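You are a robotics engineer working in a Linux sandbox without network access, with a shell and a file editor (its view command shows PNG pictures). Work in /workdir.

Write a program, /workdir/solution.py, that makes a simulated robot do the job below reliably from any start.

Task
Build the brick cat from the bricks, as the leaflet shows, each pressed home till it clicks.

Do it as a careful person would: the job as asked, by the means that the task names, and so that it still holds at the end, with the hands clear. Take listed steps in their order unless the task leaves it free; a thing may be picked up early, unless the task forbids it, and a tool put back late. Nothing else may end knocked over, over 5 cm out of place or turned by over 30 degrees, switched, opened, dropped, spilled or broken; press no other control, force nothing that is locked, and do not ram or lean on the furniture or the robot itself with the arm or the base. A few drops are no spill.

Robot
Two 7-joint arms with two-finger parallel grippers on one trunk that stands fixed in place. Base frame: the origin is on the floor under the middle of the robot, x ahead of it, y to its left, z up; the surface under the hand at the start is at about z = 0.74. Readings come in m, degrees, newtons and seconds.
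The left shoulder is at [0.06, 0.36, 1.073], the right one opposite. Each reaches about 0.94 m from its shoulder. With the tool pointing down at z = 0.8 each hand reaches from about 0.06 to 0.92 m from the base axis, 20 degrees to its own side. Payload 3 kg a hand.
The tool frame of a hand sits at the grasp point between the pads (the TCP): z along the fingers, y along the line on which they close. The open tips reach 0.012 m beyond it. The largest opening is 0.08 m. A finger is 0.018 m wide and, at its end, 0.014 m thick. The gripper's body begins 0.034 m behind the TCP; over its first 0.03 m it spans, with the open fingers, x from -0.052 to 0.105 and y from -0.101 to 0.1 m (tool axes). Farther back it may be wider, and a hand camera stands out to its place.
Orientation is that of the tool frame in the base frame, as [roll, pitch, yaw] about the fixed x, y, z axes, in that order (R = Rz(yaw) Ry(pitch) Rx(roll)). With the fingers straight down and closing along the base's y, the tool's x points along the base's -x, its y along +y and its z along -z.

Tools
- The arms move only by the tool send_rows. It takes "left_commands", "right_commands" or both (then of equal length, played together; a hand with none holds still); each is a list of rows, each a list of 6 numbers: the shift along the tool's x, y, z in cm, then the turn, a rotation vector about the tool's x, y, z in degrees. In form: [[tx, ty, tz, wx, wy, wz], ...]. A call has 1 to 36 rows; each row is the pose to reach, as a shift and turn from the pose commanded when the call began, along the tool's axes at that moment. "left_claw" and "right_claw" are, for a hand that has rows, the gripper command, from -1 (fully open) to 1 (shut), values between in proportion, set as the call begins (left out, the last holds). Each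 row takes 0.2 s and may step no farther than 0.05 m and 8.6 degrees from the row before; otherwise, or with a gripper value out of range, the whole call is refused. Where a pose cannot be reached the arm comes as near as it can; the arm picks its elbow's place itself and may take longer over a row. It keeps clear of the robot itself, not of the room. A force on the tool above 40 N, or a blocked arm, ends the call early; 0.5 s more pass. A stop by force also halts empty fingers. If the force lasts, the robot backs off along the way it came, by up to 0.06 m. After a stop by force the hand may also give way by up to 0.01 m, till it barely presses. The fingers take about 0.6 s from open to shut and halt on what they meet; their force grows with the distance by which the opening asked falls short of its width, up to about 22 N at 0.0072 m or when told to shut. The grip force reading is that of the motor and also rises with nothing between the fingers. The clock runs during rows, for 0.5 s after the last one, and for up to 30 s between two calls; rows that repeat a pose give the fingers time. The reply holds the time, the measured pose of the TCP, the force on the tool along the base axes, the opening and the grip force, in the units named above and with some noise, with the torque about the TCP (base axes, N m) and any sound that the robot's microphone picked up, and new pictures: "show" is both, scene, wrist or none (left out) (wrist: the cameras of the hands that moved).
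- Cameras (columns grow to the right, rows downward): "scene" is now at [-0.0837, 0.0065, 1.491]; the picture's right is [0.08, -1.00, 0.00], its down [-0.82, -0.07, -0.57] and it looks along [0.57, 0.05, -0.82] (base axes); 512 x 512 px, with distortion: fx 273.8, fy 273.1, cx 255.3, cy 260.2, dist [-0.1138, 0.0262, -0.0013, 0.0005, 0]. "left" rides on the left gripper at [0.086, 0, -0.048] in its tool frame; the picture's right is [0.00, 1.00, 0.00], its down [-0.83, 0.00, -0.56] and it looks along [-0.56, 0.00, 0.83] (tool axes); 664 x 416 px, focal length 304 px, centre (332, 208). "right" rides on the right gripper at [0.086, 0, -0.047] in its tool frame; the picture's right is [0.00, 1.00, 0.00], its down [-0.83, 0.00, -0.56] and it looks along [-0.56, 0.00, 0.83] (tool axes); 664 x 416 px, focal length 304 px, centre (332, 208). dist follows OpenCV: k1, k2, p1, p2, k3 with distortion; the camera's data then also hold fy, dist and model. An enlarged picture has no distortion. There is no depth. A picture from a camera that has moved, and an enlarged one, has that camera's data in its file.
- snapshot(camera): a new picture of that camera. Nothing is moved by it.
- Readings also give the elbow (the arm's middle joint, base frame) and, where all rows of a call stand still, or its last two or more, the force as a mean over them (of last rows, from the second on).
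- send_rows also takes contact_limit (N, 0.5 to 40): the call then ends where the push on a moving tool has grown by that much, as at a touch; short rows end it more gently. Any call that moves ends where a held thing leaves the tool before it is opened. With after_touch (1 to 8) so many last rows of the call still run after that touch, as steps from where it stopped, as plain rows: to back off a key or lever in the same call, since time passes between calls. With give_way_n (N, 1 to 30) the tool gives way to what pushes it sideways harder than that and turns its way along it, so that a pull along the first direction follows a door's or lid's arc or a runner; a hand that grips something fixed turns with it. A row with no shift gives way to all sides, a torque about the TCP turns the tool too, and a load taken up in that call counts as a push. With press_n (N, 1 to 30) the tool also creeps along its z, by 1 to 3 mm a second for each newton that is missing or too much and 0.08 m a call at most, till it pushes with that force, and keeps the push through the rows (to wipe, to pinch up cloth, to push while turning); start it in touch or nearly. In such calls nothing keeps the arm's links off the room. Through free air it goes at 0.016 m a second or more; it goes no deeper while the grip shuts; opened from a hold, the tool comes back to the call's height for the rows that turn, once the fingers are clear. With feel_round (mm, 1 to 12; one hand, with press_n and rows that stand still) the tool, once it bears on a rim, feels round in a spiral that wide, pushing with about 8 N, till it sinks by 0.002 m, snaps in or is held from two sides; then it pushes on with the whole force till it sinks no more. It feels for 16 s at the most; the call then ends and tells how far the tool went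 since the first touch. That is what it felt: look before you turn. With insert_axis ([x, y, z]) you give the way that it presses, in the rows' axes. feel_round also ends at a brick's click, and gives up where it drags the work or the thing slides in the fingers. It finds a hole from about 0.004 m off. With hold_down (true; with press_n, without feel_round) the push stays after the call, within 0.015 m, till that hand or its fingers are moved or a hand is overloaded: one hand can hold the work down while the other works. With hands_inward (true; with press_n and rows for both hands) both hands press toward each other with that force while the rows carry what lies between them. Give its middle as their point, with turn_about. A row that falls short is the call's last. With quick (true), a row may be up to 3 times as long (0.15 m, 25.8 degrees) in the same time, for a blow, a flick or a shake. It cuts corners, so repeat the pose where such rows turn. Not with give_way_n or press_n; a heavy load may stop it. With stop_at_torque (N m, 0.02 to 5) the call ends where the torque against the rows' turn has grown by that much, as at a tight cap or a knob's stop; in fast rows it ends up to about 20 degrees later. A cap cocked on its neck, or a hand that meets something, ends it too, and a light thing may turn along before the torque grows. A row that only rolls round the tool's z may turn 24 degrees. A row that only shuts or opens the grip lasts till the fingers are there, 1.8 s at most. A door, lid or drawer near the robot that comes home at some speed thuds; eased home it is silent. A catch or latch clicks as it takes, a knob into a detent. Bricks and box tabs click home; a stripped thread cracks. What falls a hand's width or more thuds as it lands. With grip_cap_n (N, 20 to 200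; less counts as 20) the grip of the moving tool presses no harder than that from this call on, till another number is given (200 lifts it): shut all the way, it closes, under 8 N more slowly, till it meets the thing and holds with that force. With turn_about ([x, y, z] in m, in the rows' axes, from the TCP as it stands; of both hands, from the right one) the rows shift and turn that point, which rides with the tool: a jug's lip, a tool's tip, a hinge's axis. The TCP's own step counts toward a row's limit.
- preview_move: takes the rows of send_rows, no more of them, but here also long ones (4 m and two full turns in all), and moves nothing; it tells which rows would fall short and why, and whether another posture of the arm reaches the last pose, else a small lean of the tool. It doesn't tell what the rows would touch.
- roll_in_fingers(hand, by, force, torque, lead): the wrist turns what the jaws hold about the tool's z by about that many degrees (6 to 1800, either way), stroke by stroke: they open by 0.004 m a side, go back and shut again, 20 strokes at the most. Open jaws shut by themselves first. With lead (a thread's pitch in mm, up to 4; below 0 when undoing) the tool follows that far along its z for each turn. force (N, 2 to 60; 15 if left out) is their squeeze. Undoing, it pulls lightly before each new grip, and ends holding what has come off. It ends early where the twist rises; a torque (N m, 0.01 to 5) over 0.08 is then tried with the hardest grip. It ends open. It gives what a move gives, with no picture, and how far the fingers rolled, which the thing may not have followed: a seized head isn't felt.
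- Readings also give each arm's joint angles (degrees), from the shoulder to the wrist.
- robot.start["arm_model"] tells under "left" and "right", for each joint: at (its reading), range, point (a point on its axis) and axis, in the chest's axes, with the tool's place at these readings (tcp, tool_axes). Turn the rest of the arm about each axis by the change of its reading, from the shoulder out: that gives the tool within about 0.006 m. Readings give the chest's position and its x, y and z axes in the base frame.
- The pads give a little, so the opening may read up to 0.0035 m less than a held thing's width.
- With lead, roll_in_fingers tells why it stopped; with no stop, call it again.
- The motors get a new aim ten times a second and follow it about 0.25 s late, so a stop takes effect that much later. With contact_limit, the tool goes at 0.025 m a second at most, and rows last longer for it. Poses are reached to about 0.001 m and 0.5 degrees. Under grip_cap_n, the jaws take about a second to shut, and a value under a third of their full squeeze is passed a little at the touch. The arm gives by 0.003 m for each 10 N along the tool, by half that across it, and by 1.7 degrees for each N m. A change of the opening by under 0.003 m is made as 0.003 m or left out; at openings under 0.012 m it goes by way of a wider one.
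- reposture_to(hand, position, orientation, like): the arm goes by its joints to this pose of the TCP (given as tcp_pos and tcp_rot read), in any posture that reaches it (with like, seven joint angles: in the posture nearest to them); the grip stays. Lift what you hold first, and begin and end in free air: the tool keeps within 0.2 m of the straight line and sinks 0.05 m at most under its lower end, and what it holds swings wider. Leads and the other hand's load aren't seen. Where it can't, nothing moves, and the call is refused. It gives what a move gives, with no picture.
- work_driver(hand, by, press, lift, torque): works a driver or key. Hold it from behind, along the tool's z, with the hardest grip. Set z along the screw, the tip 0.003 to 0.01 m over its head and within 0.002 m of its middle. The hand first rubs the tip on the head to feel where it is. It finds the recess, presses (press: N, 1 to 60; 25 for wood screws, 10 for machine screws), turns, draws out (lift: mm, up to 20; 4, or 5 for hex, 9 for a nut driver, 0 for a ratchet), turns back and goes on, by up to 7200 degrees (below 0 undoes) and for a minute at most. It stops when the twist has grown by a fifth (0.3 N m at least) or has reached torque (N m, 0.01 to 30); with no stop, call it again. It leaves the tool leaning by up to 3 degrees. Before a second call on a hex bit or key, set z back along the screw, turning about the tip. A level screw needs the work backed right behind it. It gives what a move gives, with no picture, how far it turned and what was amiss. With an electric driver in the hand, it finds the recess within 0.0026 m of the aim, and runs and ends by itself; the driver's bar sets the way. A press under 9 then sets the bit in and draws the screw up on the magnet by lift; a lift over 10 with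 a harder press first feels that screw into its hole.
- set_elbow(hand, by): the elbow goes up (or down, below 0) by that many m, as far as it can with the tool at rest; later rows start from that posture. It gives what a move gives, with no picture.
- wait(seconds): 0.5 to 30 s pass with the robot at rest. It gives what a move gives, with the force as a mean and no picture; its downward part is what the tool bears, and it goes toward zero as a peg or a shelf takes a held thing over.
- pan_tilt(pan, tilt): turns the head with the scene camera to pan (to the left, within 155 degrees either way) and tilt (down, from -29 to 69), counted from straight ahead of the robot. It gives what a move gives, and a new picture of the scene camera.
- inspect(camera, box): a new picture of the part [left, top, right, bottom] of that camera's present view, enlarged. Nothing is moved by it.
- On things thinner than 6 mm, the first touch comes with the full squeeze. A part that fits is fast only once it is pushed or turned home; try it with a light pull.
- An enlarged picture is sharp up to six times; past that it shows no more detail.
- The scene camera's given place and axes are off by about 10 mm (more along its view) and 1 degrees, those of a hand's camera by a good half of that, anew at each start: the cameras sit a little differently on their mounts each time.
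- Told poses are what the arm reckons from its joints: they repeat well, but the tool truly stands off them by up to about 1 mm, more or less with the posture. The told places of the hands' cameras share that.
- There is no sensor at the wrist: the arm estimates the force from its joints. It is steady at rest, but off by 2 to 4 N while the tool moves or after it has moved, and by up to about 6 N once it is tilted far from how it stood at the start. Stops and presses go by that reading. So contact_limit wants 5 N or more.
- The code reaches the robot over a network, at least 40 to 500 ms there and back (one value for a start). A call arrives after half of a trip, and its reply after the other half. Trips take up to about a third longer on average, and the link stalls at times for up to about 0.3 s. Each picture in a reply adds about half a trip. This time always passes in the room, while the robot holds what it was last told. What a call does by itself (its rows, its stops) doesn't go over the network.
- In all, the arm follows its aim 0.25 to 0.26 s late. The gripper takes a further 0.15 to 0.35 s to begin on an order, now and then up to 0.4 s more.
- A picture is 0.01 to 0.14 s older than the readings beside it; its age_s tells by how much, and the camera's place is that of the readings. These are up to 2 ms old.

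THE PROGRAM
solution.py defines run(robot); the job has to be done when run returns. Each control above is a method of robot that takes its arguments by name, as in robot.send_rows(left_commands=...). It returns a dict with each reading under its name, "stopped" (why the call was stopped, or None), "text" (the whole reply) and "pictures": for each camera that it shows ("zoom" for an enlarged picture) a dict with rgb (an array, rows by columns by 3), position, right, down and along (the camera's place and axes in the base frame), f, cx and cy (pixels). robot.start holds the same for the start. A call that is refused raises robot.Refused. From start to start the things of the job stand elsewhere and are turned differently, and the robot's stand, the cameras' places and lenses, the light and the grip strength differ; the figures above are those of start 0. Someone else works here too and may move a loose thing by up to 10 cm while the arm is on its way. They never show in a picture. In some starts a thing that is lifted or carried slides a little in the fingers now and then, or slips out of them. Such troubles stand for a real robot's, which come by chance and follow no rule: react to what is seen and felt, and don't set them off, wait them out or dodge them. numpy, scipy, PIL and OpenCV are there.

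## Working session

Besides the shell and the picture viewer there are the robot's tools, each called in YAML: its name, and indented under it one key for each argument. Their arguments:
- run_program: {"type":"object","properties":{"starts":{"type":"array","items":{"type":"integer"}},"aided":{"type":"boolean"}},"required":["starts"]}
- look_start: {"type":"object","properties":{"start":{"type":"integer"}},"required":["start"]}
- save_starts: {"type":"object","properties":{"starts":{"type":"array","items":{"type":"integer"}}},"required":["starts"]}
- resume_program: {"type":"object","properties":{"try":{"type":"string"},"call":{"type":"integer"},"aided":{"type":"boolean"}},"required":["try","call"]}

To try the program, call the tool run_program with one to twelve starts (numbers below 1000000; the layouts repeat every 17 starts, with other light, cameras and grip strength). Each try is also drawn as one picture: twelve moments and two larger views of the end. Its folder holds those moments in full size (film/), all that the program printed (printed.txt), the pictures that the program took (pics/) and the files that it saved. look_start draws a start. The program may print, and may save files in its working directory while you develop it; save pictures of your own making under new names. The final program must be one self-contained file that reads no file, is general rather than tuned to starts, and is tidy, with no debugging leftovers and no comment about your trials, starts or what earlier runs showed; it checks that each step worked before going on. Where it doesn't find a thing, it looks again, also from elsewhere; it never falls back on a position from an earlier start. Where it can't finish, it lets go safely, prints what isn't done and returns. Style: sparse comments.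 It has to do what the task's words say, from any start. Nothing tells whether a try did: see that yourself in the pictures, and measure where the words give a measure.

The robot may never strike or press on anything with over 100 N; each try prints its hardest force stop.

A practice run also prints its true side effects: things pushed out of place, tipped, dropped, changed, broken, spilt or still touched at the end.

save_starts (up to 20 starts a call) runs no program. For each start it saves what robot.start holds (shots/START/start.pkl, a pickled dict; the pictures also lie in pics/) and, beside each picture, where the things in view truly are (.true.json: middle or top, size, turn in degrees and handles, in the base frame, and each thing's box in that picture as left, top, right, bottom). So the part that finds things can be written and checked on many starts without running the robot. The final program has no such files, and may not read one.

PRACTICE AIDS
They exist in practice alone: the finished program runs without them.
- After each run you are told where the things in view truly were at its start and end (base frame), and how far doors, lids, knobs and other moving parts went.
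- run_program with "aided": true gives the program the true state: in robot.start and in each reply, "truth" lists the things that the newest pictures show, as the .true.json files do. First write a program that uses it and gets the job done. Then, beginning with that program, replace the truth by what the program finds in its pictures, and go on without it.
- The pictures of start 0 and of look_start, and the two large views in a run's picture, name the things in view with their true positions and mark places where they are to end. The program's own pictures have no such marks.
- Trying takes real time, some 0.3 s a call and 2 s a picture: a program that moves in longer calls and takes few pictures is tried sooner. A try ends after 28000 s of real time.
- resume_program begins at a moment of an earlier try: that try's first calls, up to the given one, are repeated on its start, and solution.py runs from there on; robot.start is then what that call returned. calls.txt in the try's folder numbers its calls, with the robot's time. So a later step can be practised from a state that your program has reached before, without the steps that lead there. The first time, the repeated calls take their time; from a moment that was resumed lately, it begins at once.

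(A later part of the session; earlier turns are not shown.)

run_program:
  starts: [103,104,106,108,110,112,114,118]

```text
start 103: the program ran to its end; ended at 811 s after 398 calls; force stops 0; side effects: none; picture: runs/020_start103/film.png
truly, at the start (base frame, m): green base plate middle [0.692, -0.029, 0.745], turned -107.0 degrees; white two-by-two brick middle [0.788, -0.029, 0.752], turned 86.0 degrees; white two-by-two brick middle [0.68, 0.077, 0.752], turned 82.0 degrees; orange two-by-six brick middle [0.789, -0.233, 0.752], turned 98.0 degrees; orange two-by-four brick middle [0.787, -0.121, 0.752], turned 105.0 degrees; white two-by-two brick middle [0.762, 0.21, 0.752], turned 54.0 degrees; red two-by-two building plate middle [0.785, 0.272, 0.745], turned 93.0 degrees; brown one-by-two brick middle [0.732, -0.167, 0.752], turned 110.0 degrees; orange two-by-three brick middle [0.883, 0.296, 0.752], turned 117.0 degrees; white one-by-two brick middle [0.629, 0.328, 0.752], turned 93.0 degrees; orange two-by-four brick middle [0.712, 0.302, 0.752], turned -59.0 degrees; pink one-by-two building tile middle [0.565, -0.08, 0.743], turned -99.0 degrees; brown one-by-two sloped brick middle [0.592, 0.049, 0.752], turned 53.0 degrees; brown one-by-two sloped brick middle [0.707, 0.222, 0.752], turned 71.0 degrees
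truly, at the end (base frame, m): green base plate middle [0.697, -0.03, 0.745], turned -107.0 degrees; white two-by-two brick middle [0.707, 0.0, 0.758], turned 73.0 degrees; white two-by-two brick middle [0.688, -0.061, 0.758], turned 73.0 degrees; orange two-by-six brick middle [0.697, -0.03, 0.777], turned 73.0 degrees; orange two-by-four brick middle [0.702, -0.015, 0.797], turned 73.0 degrees; white two-by-two brick middle [0.688, -0.061, 0.796], turned 73.0 degrees; red two-by-two building plate middle [0.688, -0.061, 0.809], turned 163.0 degrees; brown one-by-two brick middle [0.709, 0.008, 0.816], turned 162.0 degrees; orange two-by-three brick middle [0.685, -0.068, 0.822], turned 73.0 degrees; white one-by-two brick middle [0.709, 0.008, 0.835], turned 163.0 degrees; orange two-by-four brick middle [0.687, -0.061, 0.841], turned -17.0 degrees; pink one-by-two building tile middle [0.68, -0.084, 0.833], turned -17.0 degrees; brown one-by-two sloped brick middle [0.71, -0.068, 0.861], turned -107.0 degrees; brown one-by-two sloped brick middle [0.664, -0.054, 0.86], turned -107.0 degrees
Step 2: the white 2x2 brick has moved.
Step 2: the left hand was held up on its way.
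The cat is built.

start 104: the program ran to its end; ended at 725 s after 367 calls; force stops 0; side effects: none; picture: runs/020_start104/film.png
truly, at the start (base frame, m): green base plate middle [0.689, 0.002, 0.745], turned -98.0 degrees; white two-by-two brick middle [0.75, -0.109, 0.752], turned 84.0 degrees; white two-by-two brick middle [0.717, 0.228, 0.752], turned 66.0 degrees; orange two-by-six brick middle [0.807, -0.126, 0.752], turned 82.0 degrees; orange two-by-four brick middle [0.595, -0.141, 0.752], turned 113.0 degrees; white two-by-two brick middle [0.901, 0.194, 0.752], turned 79.0 degrees; red two-by-two building plate middle [0.814, 0.297, 0.745], turned 87.0 degrees; brown one-by-two brick middle [0.672, -0.137, 0.752], turned 128.0 degrees; orange two-by-three brick middle [0.906, 0.306, 0.752], turned 68.0 degrees; white one-by-two brick middle [0.704, 0.298, 0.752], turned 55.0 degrees; orange two-by-four brick middle [0.81, 0.144, 0.752], turned -115.0 degrees; pink one-by-two building tile middle [0.682, -0.246, 0.743], turned -121.0 degrees; brown one-by-two sloped brick middle [0.672, 0.117, 0.752], turned 81.0 degrees; brown one-by-two sloped brick middle [0.752, 0.104, 0.752], turned 68.0 degrees
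truly, at the end (base frame, m): green base plate middle [0.69, 0.001, 0.745], turned -96.0 degrees; white two-by-two brick middle [0.686, -0.031, 0.758], turned 84.0 degrees; white two-by-two brick middle [0.693, 0.033, 0.758], turned 84.0 degrees; orange two-by-six brick middle [0.69, 0.001, 0.777], turned 84.0 degrees; orange two-by-four brick middle [0.691, 0.017, 0.797], turned 84.0 degrees; white two-by-two brick middle [0.686, -0.031, 0.797], turned 84.0 degrees; red two-by-two building plate middle [0.686, -0.031, 0.809], turned 84.0 degrees; brown one-by-two brick middle [0.694, 0.041, 0.816], turned 174.0 degrees; orange two-by-three brick middle [0.685, -0.039, 0.822], turned 84.0 degrees; white one-by-two brick middle [0.694, 0.041, 0.835], turned -6.0 degrees; orange two-by-four brick middle [0.686, -0.031, 0.841], turned 174.0 degrees; pink one-by-two building tile middle [0.683, -0.054, 0.833], turned 174.0 degrees; brown one-by-two sloped brick middle [0.709, -0.033, 0.861], turned -96.0 degrees; brown one-by-two sloped brick middle [0.662, -0.028, 0.86], turned -96.0 degrees
The cat is built.

start 106: the program ran to its end; ended at 904 s after 491 calls; force stops 0; side effects: none; picture: runs/020_start106/film.png
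truly, at the start (base frame, m): green base plate middle [0.715, -0.029, 0.745], turned -99.0 degrees; white two-by-two brick middle [0.806, -0.03, 0.752], turned 119.0 degrees; white two-by-two brick middle [0.708, 0.201, 0.752], turned 68.0 degrees; orange two-by-six brick middle [0.789, -0.197, 0.752], turned 98.0 degrees; orange two-by-four brick middle [0.713, -0.226, 0.752], turned 84.0 degrees; white two-by-two brick middle [0.815, 0.161, 0.752], turned 85.0 degrees; red two-by-two building plate middle [0.705, 0.273, 0.745], turned 92.0 degrees; brown one-by-two brick middle [0.565, -0.087, 0.752], turned 104.0 degrees; orange two-by-three brick middle [0.845, 0.26, 0.752], turned 91.0 degrees; white one-by-two brick middle [0.656, 0.326, 0.752], turned 62.0 degrees; orange two-by-four brick middle [0.579, 0.246, 0.752], turned -92.0 degrees; pink one-by-two building tile middle [0.639, -0.142, 0.743], turned -65.0 degrees; brown one-by-two sloped brick middle [0.728, 0.085, 0.752], turned 92.0 degrees; brown one-by-two sloped brick middle [0.758, 0.173, 0.752], turned 95.0 degrees
truly, at the end (base frame, m): green base plate middle [0.709, -0.02, 0.745], turned -98.0 degrees; white two-by-two brick middle [0.705, -0.051, 0.758], turned 82.0 degrees; white two-by-two brick middle [0.705, -0.051, 0.797], turned 82.0 degrees; orange two-by-six brick middle [0.709, -0.02, 0.777], turned 82.0 degrees; orange two-by-four brick middle [0.712, -0.004, 0.797], turned 82.0 degrees; white two-by-two brick middle [0.714, 0.012, 0.758], turned 82.0 degrees; red two-by-two building plate middle [0.705, -0.051, 0.809], turned 82.0 degrees; brown one-by-two brick middle [0.715, 0.02, 0.816], turned 172.0 degrees; orange two-by-three brick middle [0.704, -0.059, 0.822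], turned 82.0 degrees; white one-by-two brick middle [0.715, 0.02, 0.835], turned -8.0 degrees; orange two-by-four brick middle [0.705, -0.052, 0.841], turned -8.0 degrees; pink one-by-two building tile middle [0.702, -0.075, 0.833], turned -8.0 degrees; brown one-by-two sloped brick middle [0.724, -0.054, 0.862], turned -101.0 degrees; brown one-by-two sloped brick middle [0.616, -0.242, 0.752], turned 155.0 degrees
Step 12: the brown sloped brick does not go onto its studs.
The cat is built.

start 108: the program ran to its end; ended at 944 s after 508 calls; force stops 0; side effects: none; picture: runs/020_start108/film.png
truly, at the start (base frame, m): green base plate middle [0.692, 0.005, 0.745], turned -124.0 degrees; white two-by-two brick middle [0.731, -0.119, 0.752], turned 76.0 degrees; white two-by-two brick middle [0.715, 0.129, 0.752], turned 58.0 degrees; orange two-by-six brick middle [0.815, -0.128, 0.752], turned 78.0 degrees; orange two-by-four brick middle [0.731, -0.247, 0.752], turned 78.0 degrees; white two-by-two brick middle [0.763, 0.205, 0.752], turned 69.0 degrees; red two-by-two building plate middle [0.783, 0.308, 0.745], turned 108.0 degrees; brown one-by-two brick middle [0.642, -0.116, 0.752], turned 80.0 degrees; orange two-by-three brick middle [0.833, 0.156, 0.752], turned 84.0 degrees; white one-by-two brick middle [0.623, 0.258, 0.752], turned 92.0 degrees; orange two-by-four brick middle [0.713, 0.325, 0.752], turned -122.0 degrees; pink one-by-two building tile middle [0.621, -0.211, 0.743], turned -77.0 degrees; brown one-by-two sloped brick middle [0.775, 0.123, 0.752], turned 93.0 degrees; brown one-by-two sloped brick middle [0.55, 0.169, 0.752], turned 105.0 degrees
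truly, at the end (base frame, m): green base plate middle [0.703, 0.005, 0.745], turned -124.0 degrees; white two-by-two brick middle [0.721, 0.032, 0.758], turned 56.0 degrees; white two-by-two brick middle [0.685, -0.021, 0.758], turned 56.0 degrees; orange two-by-six brick middle [0.703, 0.005, 0.777], turned 56.0 degrees; orange two-by-four brick middle [0.712, 0.019, 0.797], turned 56.0 degrees; white two-by-two brick middle [0.686, -0.021, 0.797], turned 56.0 degrees; red two-by-two building plate middle [0.686, -0.021, 0.809], turned 146.0 degrees; brown one-by-two brick middle [0.726, 0.039, 0.816], turned 146.0 degrees; orange two-by-three brick middle [0.681, -0.028, 0.822], turned 56.0 degrees; white one-by-two brick middle [0.726, 0.039, 0.835], turned 146.0 degrees; orange two-by-four brick middle [0.686, -0.021, 0.841], turned -33.0 degrees; pink one-by-two building tile middle [0.673, -0.041, 0.833], turned -34.0 degrees; brown one-by-two sloped brick middle [0.702, -0.031, 0.862], turned -130.0 degrees; brown one-by-two sloped brick middle [0.666, -0.008, 0.861], turned -124.0 degrees
Step 12: the brown sloped brick does not go onto its studs.
Step 13: the brown sloped brick has moved.
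The cat is built.

start 110: the program ran to its end; ended at 755 s after 375 calls; force stops 0; side effects: none; picture: runs/020_start110/film.png
truly, at the start (base frame, m): green base plate middle [0.755, -0.002, 0.745], turned -83.0 degrees; white two-by-two brick middle [0.66, -0.097, 0.752], turned 123.0 degrees; white two-by-two brick middle [0.64, 0.058, 0.752], turned 103.0 degrees; orange two-by-six brick middle [0.849, -0.078, 0.752], turned 78.0 degrees; orange two-by-four brick middle [0.733, -0.231, 0.752], turned 113.0 degrees; white two-by-two brick middle [0.709, 0.1, 0.752], turned 84.0 degrees; red two-by-two building plate middle [0.807, 0.296, 0.745], turned 67.0 degrees; brown one-by-two brick middle [0.75, -0.155, 0.752], turned 57.0 degrees; orange two-by-three brick middle [0.861, 0.236, 0.752], turned 88.0 degrees; white one-by-two brick middle [0.65, 0.315, 0.752], turned 73.0 degrees; orange two-by-four brick middle [0.707, 0.277, 0.752], turned -81.0 degrees; pink one-by-two building tile middle [0.791, -0.248, 0.743], turned -95.0 degrees; brown one-by-two sloped brick middle [0.651, 0.135, 0.752], turned 120.0 degrees; brown one-by-two sloped brick middle [0.737, 0.171, 0.752], turned 96.0 degrees
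truly, at the end (base frame, m): green base plate middle [0.724, 0.02, 0.745], turned -83.0 degrees; white two-by-two brick middle [0.72, 0.052, 0.758], turned 97.0 degrees; white two-by-two brick middle [0.728, -0.012, 0.758], turned 97.0 degrees; orange two-by-six brick middle [0.724, 0.02, 0.777], turned 97.0 degrees; orange two-by-four brick middle [0.722, 0.036, 0.796], turned 97.0 degrees; white two-by-two brick middle [0.728, -0.012, 0.797], turned 97.0 degrees; red two-by-two building plate middle [0.728, -0.012, 0.809], turned 97.0 degrees; brown one-by-two brick middle [0.719, 0.059, 0.816], turned 8.0 degrees; orange two-by-three brick middle [0.729, -0.02, 0.822], turned 97.0 degrees; white one-by-two brick middle [0.719, 0.059, 0.835], turned 7.0 degrees; orange two-by-four brick middle [0.728, -0.012, 0.841], turned 7.0 degrees; pink one-by-two building tile middle [0.731, -0.036, 0.833], turned -173.0 degrees; brown one-by-two sloped brick middle [0.751, -0.009, 0.861], turned -83.0 degrees; brown one-by-two sloped brick middle [0.704, -0.015, 0.861], turned -82.0 degrees
Step 1: the white 2x2 brick has moved.
The cat is built.

start 112: the program ran to its end; ended at 781 s after 343 calls; force stops 0; side effects: none; picture: runs/020_start112/film.png
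truly, at the start (base frame, m): green base plate middle [0.689, -0.039, 0.745], turned -97.0 degrees; white two-by-two brick middle [0.721, -0.164, 0.752], turned 94.0 degrees; white two-by-two brick middle [0.819, 0.104, 0.752], turned 128.0 degrees; orange two-by-six brick middle [0.801, -0.132, 0.752], turned 65.0 degrees; orange two-by-four brick middle [0.614, -0.206, 0.752], turned 91.0 degrees; white two-by-two brick middle [0.841, 0.232, 0.752], turned 71.0 degrees; red two-by-two building plate middle [0.77, 0.334, 0.745], turned 60.0 degrees; brown one-by-two brick middle [0.773, -0.044, 0.752], turned 52.0 degrees; orange two-by-three brick middle [0.872, 0.319, 0.752], turned 83.0 degrees; white one-by-two brick middle [0.756, 0.24, 0.752], turned 89.0 degrees; orange two-by-four brick middle [0.703, 0.317, 0.752], turned -86.0 degrees; pink one-by-two building tile middle [0.673, -0.261, 0.743], turned -117.0 degrees; brown one-by-two sloped brick middle [0.724, 0.097, 0.752], turned 80.0 degrees; brown one-by-two sloped brick middle [0.583, 0.169, 0.752], turned 105.0 degrees
truly, at the end (base frame, m): green base plate middle [0.69, -0.036, 0.745], turned -97.0 degrees; white two-by-two brick middle [0.686, -0.067, 0.758], turned 83.0 degrees; white two-by-two brick middle [0.694, -0.004, 0.758], turned 83.0 degrees; orange two-by-six brick middle [0.69, -0.036, 0.777], turned 83.0 degrees; orange two-by-four brick middle [0.692, -0.02, 0.797], turned 83.0 degrees; white two-by-two brick middle [0.686, -0.067, 0.796], turned 83.0 degrees; red two-by-two building plate middle [0.686, -0.067, 0.809], turned 83.0 degrees; brown one-by-two brick middle [0.695, 0.004, 0.816], turned -7.0 degrees; orange two-by-three brick middle [0.685, -0.075, 0.822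], turned 83.0 degrees; white one-by-two brick middle [0.695, 0.004, 0.835], turned 173.0 degrees; orange two-by-four brick middle [0.686, -0.067, 0.841], turned -7.0 degrees; pink one-by-two building tile middle [0.636, -0.139, 0.743], turned -97.0 degrees; brown one-by-two sloped brick middle [0.72, 0.14, 0.752], turned 81.0 degrees; brown one-by-two sloped brick middle [0.58, 0.161, 0.752], turned 136.0 degrees
Step 6: the red 2x2 plate is no longer where it was.
Step 11: the pink tile cannot be set on as it is held.
Step 11: the pink tile cannot be reached.
Step 11: the pink tile cannot be reached.
Step 11: the pink tile cannot be reached.
Step 11: the pink tile cannot be reached.
Step 11: the pink tile cannot be reached.
Step 11: the pink tile cannot be reached.
Step 11: the pink tile cannot be reached.
Not done: still to be put on are pink tile, brown sloped brick, brown sloped brick.

start 114: the program ran to its end; ended at 693 s after 344 calls; force stops 0; side effects: none; picture: runs/020_start114/film.png
truly, at the start (base frame, m): green base plate middle [0.695, -0.045, 0.745], turned -52.0 degrees; white two-by-two brick middle [0.706, -0.153, 0.752], turned 104.0 degrees; white two-by-two brick middle [0.774, 0.102, 0.752], turned 59.0 degrees; orange two-by-six brick middle [0.773, -0.193, 0.752], turned 92.0 degrees; orange two-by-four brick middle [0.607, -0.22, 0.752], turned 103.0 degrees; white two-by-two brick middle [0.714, 0.103, 0.752], turned 114.0 degrees; red two-by-two building plate middle [0.77, 0.297, 0.745], turned 94.0 degrees; brown one-by-two brick middle [0.579, -0.122, 0.752], turned 83.0 degrees; orange two-by-three brick middle [0.885, 0.261, 0.752], turned 101.0 degrees; white one-by-two brick middle [0.702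, 0.342, 0.752], turned 74.0 degrees; orange two-by-four brick middle [0.708, 0.27, 0.752], turned -95.0 degrees; pink one-by-two building tile middle [0.687, -0.209, 0.743], turned -109.0 degrees; brown one-by-two sloped brick middle [0.611, 0.145, 0.752], turned 122.0 degrees; brown one-by-two sloped brick middle [0.636, 0.201, 0.752], turned 120.0 degrees; leaflet middle [0.957, -0.009, 0.873], turned -79.0 degrees
truly, at the end (base frame, m): green base plate middle [0.677, -0.025, 0.745], turned -55.0 degrees; white two-by-two brick middle [0.695, -0.051, 0.758], turned 125.0 degrees; white two-by-two brick middle [0.696, -0.051, 0.797], turned 35.0 degrees; orange two-by-six brick middle [0.677, -0.025, 0.777], turned 125.0 degrees; orange two-by-four brick middle [0.668, -0.012, 0.797], turned 125.0 degrees; white two-by-two brick middle [0.659, 0.001, 0.758], turned 125.0 degrees; red two-by-two building plate middle [0.696, -0.051, 0.809], turned 35.0 degrees; brown one-by-two brick middle [0.654, 0.008, 0.816], turned 35.0 degrees; orange two-by-three brick middle [0.7, -0.058, 0.822], turned 125.0 degrees; white one-by-two brick middle [0.654, 0.008, 0.835], turned 35.0 degrees; orange two-by-four brick middle [0.696, -0.051, 0.841], turned -145.0 degrees; pink one-by-two building tile middle [0.71, -0.071, 0.833], turned -145.0 degrees; brown one-by-two sloped brick middle [0.716, -0.037, 0.86], turned -55.0 degrees; brown one-by-two sloped brick middle [0.677, -0.065, 0.861], turned -55.0 degrees
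The cat is built.

start 118: the program ran to its end; ended at 739 s after 360 calls; force stops 0; side effects: none; picture: runs/020_start118/film.png
truly, at the start (base frame, m): green base plate middle [0.732, -0.023, 0.745], turned -112.0 degrees; white two-by-two brick middle [0.721, -0.197, 0.752], turned 116.0 degrees; white two-by-two brick middle [0.638, 0.071, 0.752], turned 55.0 degrees; orange two-by-six brick middle [0.837, -0.061, 0.752], turned 89.0 degrees; orange two-by-four brick middle [0.791, -0.264, 0.752], turned 85.0 degrees; white two-by-two brick middle [0.698, 0.116, 0.752], turned 102.0 degrees; red two-by-two building plate middle [0.779, 0.187, 0.745], turned 89.0 degrees; brown one-by-two brick middle [0.614, -0.049, 0.752], turned 114.0 degrees; orange two-by-three brick middle [0.925, 0.277, 0.752], turned 61.0 degrees; white one-by-two brick middle [0.654, 0.291, 0.752], turned 80.0 degrees; orange two-by-four brick middle [0.587, 0.271, 0.752], turned -82.0 degrees; pink one-by-two building tile middle [0.577, -0.1, 0.743], turned -67.0 degrees; brown one-by-two sloped brick middle [0.648, 0.152, 0.752], turned 85.0 degrees; brown one-by-two sloped brick middle [0.715, 0.188, 0.752], turned 124.0 degrees
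truly, at the end (base frame, m): green base plate middle [0.713, -0.012, 0.745], turned -114.0 degrees; white two-by-two brick middle [0.726, 0.017, 0.796], turned 156.0 degrees; white two-by-two brick middle [0.701, -0.042, 0.758], turned 66.0 degrees; orange two-by-six brick middle [0.713, -0.012, 0.777], turned 66.0 degrees; orange two-by-four brick middle [0.707, -0.027, 0.797], turned 66.0 degrees; white two-by-two brick middle [0.726, 0.017, 0.758], turned 66.0 degrees; red two-by-two building plate middle [0.726, 0.017, 0.809], turned 66.0 degrees; brown one-by-two brick middle [0.697, -0.049, 0.816], turned 156.0 degrees; orange two-by-three brick middle [0.729, 0.024, 0.822], turned 66.0 degrees; white one-by-two brick middle [0.697, -0.049, 0.835], turned 156.0 degrees; orange two-by-four brick middle [0.726, 0.017, 0.841], turned -24.0 degrees; pink one-by-two building tile middle [0.736, 0.039, 0.833], turned -23.0 degrees; brown one-by-two sloped brick middle [0.704, 0.026, 0.861], turned 66.0 degrees; brown one-by-two sloped brick middle [0.748, 0.007, 0.861], turned 66.0 degrees
Step 3: the orange 2x6 brick has moved.
Step 3: the orange 2x6 brick is no longer where it was.
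The cat is built.
```

```bash
cd /workdir; cat /tmp/mon.txt | head -12; tail -qn1 runs/020_*/log.txt
python ps.py '020_*' | grep "==\|!!\|CAUGHT\|FIRM\|rock\|<\|| .*|\|d([^)]*,[2-9]" | cut -c1-330
```

```text
Mem:            3984        1267        2615          13         324        2717
%CPU RSS COMMAND 
Mem:            3984        1370        2478          13         358        2613
%CPU RSS COMMAND 
Mem:            3984        1495        2367          13         346        2489
%CPU RSS COMMAND 
[398] real 1358s cpu 179s
[367] real 1160s cpu 124s
[491] real 1483s cpu 118s
[508] real 1689s cpu 153s
[375] real 1225s cpu 125s
[343] real 1255s cpu 224s
[344] real 1122s cpu 106s
[360] real 1148s cpu 154s
== 020_start103
[108] l white 2x2    d(-0.2,-0.3) t(0.0,-0.3) | (0.9,-0.2) 7N:3.1 14N:0.2C !! the white 2x2 brick has moved
[150] l white 2x2    !! the left hand was held up on its way
[198] r orange 2x4   d(-0.0,-0.6) t(-0.1,0.0) | (0.9,0.4) 7N:3.9 25N:3.8 d(0.2,-0.6) t(-0.1,0.0) | (0.8,0.1) 7N:3.5 25N:0.5 30N:0.3C
[226] l white 2x2    d(-0.1,-0.2) t(0.1,-0.0) | (-0.1,-0.4) 7N:4.3 14N:4.2 d(-0.0,-0.2) t(-0.1,-0.1) | (0.6,-0.3) 7N:2.9 14N:0.0C
== 020_start104
[130] l white 2x2    d(-0.4,0.0) t(-0.2,-0.2) | (0.9,-0.3) 7N:4.3 14N:4.2 d(-0.1,-0.1) t(-0.1,0.4) | (0.6,-0.5) 7N:2.8 14N:-0.0C
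[253] l orange 2x3   d(-0.3,-0.1) t(0.0,0.1) | (0.7,-0.7) 7N:3.2 14N:-0.1 17N:-0.1 rockC
[350] l brown sloped d(-0.2,0.1) t(0.1,0.1) | (0.6,-0.6) 7N:1.9 9N:0.3 11N:0.2 rockC
== 020_start106
[256] l white 1x2    d(-0.3,-0.2) t(0.1,-0.1) | (0.6,-0.0) 7N:4.0 9N:4.0 d(-0.1,-0.3) t(0.0,-0.0) | (0.3,-0.4) 7N:-0.1C
[281] l orange 2x4   d(-0.2,-0.2) t(0.4,-0.2) | (0.4,-0.4) 7N:3.0 14N:0.0 17N:0.0 rockC
[322] l brown sloped d(-0.8,-0.1) t(0.4,-0.1) | (0.8,-0.4) 7N:3.8 9N:3.7 d(-0.7,-0.1) t(0.1,0.3) | (1.2,-0.3) 7N:3.5 <pop> 9N:3.2P d(-0.7,-0.2) t(-0.1,0.2) | (1.3,-0.1) 7N:3.1 9N:3.0 d(-0.7,-0.1) t(0.1,-0.1) | (0.5,0.3) 7N:3.2 9N:3.1 d(-0.7,-0.1) t(0.1,-0.1) | (1.2,0.4) 7N:3.1 9N:3.0 d(-0.7,-0.1) t(-0.0,0.4) | (0.8,0.4) 7N:2.2 9
[417] r brown sloped d(0.2,0.3) t(0.1,0.2) | (0.2,-0.5) 7N:3.3 9N:3.2 d(0.8,0.0) t(-0.4,-0.4) CAUGHT (4.3,-2.9) 7N:1.6 12N:1.3 14N:1.2 rock (-1.1,1.1) 7N:15.3 11N:15.2 (-31.3,-30.9) 7N:-17.8 11N:-20.3 (-24.1,-1.5) 7N:-1.7C 17N:-3.1C (-11.5,66.1) 7N:-11.2 11N:-11.3 FIRM 2
[478] l brown sloped d(-0.5,0.2) t(0.1,0.1) | (0.3,-0.1) 7N:6.4 9N:4.2C <thud>
== 020_start108
[232] l orange 2x4   d(0.1,-0.3) t(0.0,0.2) | (0.2,-0.9) 7N:4.0 14N:3.9 d(0.1,-0.3) t(-0.0,0.1) | (0.4,0.0) 7N:3.1 14N:0.0C
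[278] l brown sloped d(0.8,0.4) t(-4.1,2.6) | (0.8,-0.3) 7N:4.6 9N:4.6 d(0.5,0.6) t(0.2,-0.0) | (0.3,-0.3) 7N:4.2 9N:4.0 d(0.6,0.5) t(0.2,-0.0) | (0.2,-0.1) 7N:3.6 9N:3.4 d(0.6,0.5) t(-0.3,-0.0) | (0.4,0.4) 7N:4.0 <pop> 9N:3.9P d(0.7,0.4) t(0.2,0.0) | (0.1,0.4) 7N:3.9 9N:3.8 d(0.7,0.4) t(0.1,-0.0) | (-0.9,-0.4) 7N:3.6 9N:3.4 d(0
[361] r brown sloped d(1.5,-1.0) t(-2.0,1.4) | (0.8,0.3) 7N:3.6 9N:3.4 d(1.3,-0.9) t(-0.0,0.0) | (1.1,-0.2) 7N:4.9 9N:4.8 d(1.1,-0.9) t(0.1,-0.0) CAUGHT (2.9,-0.6) 7N:3.1 <pop> 12N:3.0P 14N:3.0 rock (1.0,1.2) 7N:14.6 11N:14.4 (-39.8,-14.1) 7N:-21.5C 11N:-22.3 (-19.6,10.0) 7N:-4.4 17N:-5.6C (20.6,65.2) 7N:-12.9 11N:-13.0 FIRM 1 !
[436] l brown sloped d(1.6,0.1) t(-4.1,2.9) | (-0.3,-0.3) 7N:0.7 9N:0.6 11N:0.5 rock d(2.0,-0.0) t(0.0,0.1) CAUGHT (-0.6,-5.1) 7N:-3.3 12N:-3.5 14N:-3.5 rock (2.6,-1.2) 7N:9.0 11N:8.7C (43.9,-28.3) 7N:12.1 11N:11.9 (3.7,-45.4) 7N:-26.2 11N:-26.3 (19.6,-21.9) 7N:-9.4 17N:-9.5 (59.4,36.7) 7N:-16.8 11N:-16.9 FIRM 1
== 020_start110
 !! the white 2x2 brick has moved
[220] l red 2x2      d(-0.1,0.1) t(0.2,-0.2) | (0.7,0.3) 7N:3.0 14N:0.3 17N:0.2 rockC
[295] l orange 2x4   d(0.5,-0.2) t(0.2,-0.3) | (0.9,-0.4) 7N:3.0 14N:0.2 17N:0.1 rockC
[319] r pink tile    d(-1.1,0.0) t(0.2,0.1) | (0.3,0.4) 7N:3.6 9N:3.5 d(-0.5,-0.3) t(-0.3,0.3) | (0.6,0.4) 7N:-0.1C
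== 020_start112
[166] r orange 2x4   d(-0.2,2.6) t(-0.2,-0.1) | (0.8,0.3) 7N:3.0 25N:-0.5C
[185] l white 2x2    d(0.6,-0.5) t(0.2,0.1) | (0.7,-0.5) 7N:3.0 14N:-0.4C !! the red 2x2 plate is no longer where it was
[237] r brown 1x2    d(-0.4,0.3) t(0.1,0.1) | (0.3,-0.3) 7N:4.2 9N:4.2 d(-0.3,0.2) t(-0.4,-0.5) | (0.5,1.3) 7N:-0.3C
[319] r pink tile    d(2.5,-0.2) t(22.8,-2.7) !! the pink tile cannot be set on as it is held !! the pink tile cannot be reached !! the pink tile cannot be reached !! the pink tile cannot be reached !! the pink tile cannot be reached !! the pink tile cannot be reached !! the pink tile cannot be reached !! the pink tile cannot be
== 020_start114
[300] r brown sloped d(-2.8,-2.7) t(-16.4,-11.8) | (-0.6,0.6) 7N:7.0 9N:7.0 d(-2.5,-1.3) t(9.8,7.9) | (0.7,0.1) 7N:-1.3 9N:-1.3 11N:-1.4 rockC
== 020_start118
[112] l white 2x2    d(-0.3,-0.1) t(-0.1,-0.4) | (0.1,-0.3) 7N:3.1 14N:0.2C !! the orange 2x6 brick has moved !! the orange 2x6 brick is no longer where it was
[323] l brown sloped d(-0.9,0.5) t(-0.1,0.0) | (0.8,-0.7) 7N:4.0 9N:4.0 d(-0.6,0.3) t(-0.1,0.0) | (0.3,0.2) 7N:-0.3C
```

```bash
cd /workdir; ls; wc -l src/*.py exp/*.py; cat mk.sh lg.sh
```

```text
colstat.py
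dev.py
ed.py
exp
fake.py
leaflets.json
lg.sh
lib.py
mk.sh
mosaic.py
pics
ps.py
runs
sheet.py
shots
solution.py
src
start0
t1.py
t2.py
t3.py
t4.py
t5.py
t6.py
tab.py
tp.py
   77 src/a_head.py
  168 src/b_parts.py
  163 src/c_view.py
  247 src/d_find.py
  122 src/e_arm.py
  102 src/f_plan.py
  154 src/g_table.py
  355 src/h_build.py
   60 exp/aided.py
   53 exp/base.py
   29 exp/collect.py
    6 exp/full.py
   16 exp/probe.py
   10 exp/survey.py
   52 exp/tail.py
   23 exp/watch.py
 1637 total
cd /workdir; cat src/*.py exp/tail.py exp/watch.py exp/${1:-full}.py > solution.py
# lg.sh RUN [from to] : filtered log
awk -v a=${2:-0} -v b=${3:-99999} '{n=substr($1,2)+0; if(n>=a&&n<=b) print}' /workdir/runs/$1/log.txt | grep -v "refine\|STATE\|find_leaf\|take_stock\|push 0s 3N\|push 1s 3N\|push 2s 3N\|push [3-9]s 3N\|send_rows \['heard: click'\]" | sed 's/  */ /g; s/\[ /[/g' | cut -c1-${W:-170}
```

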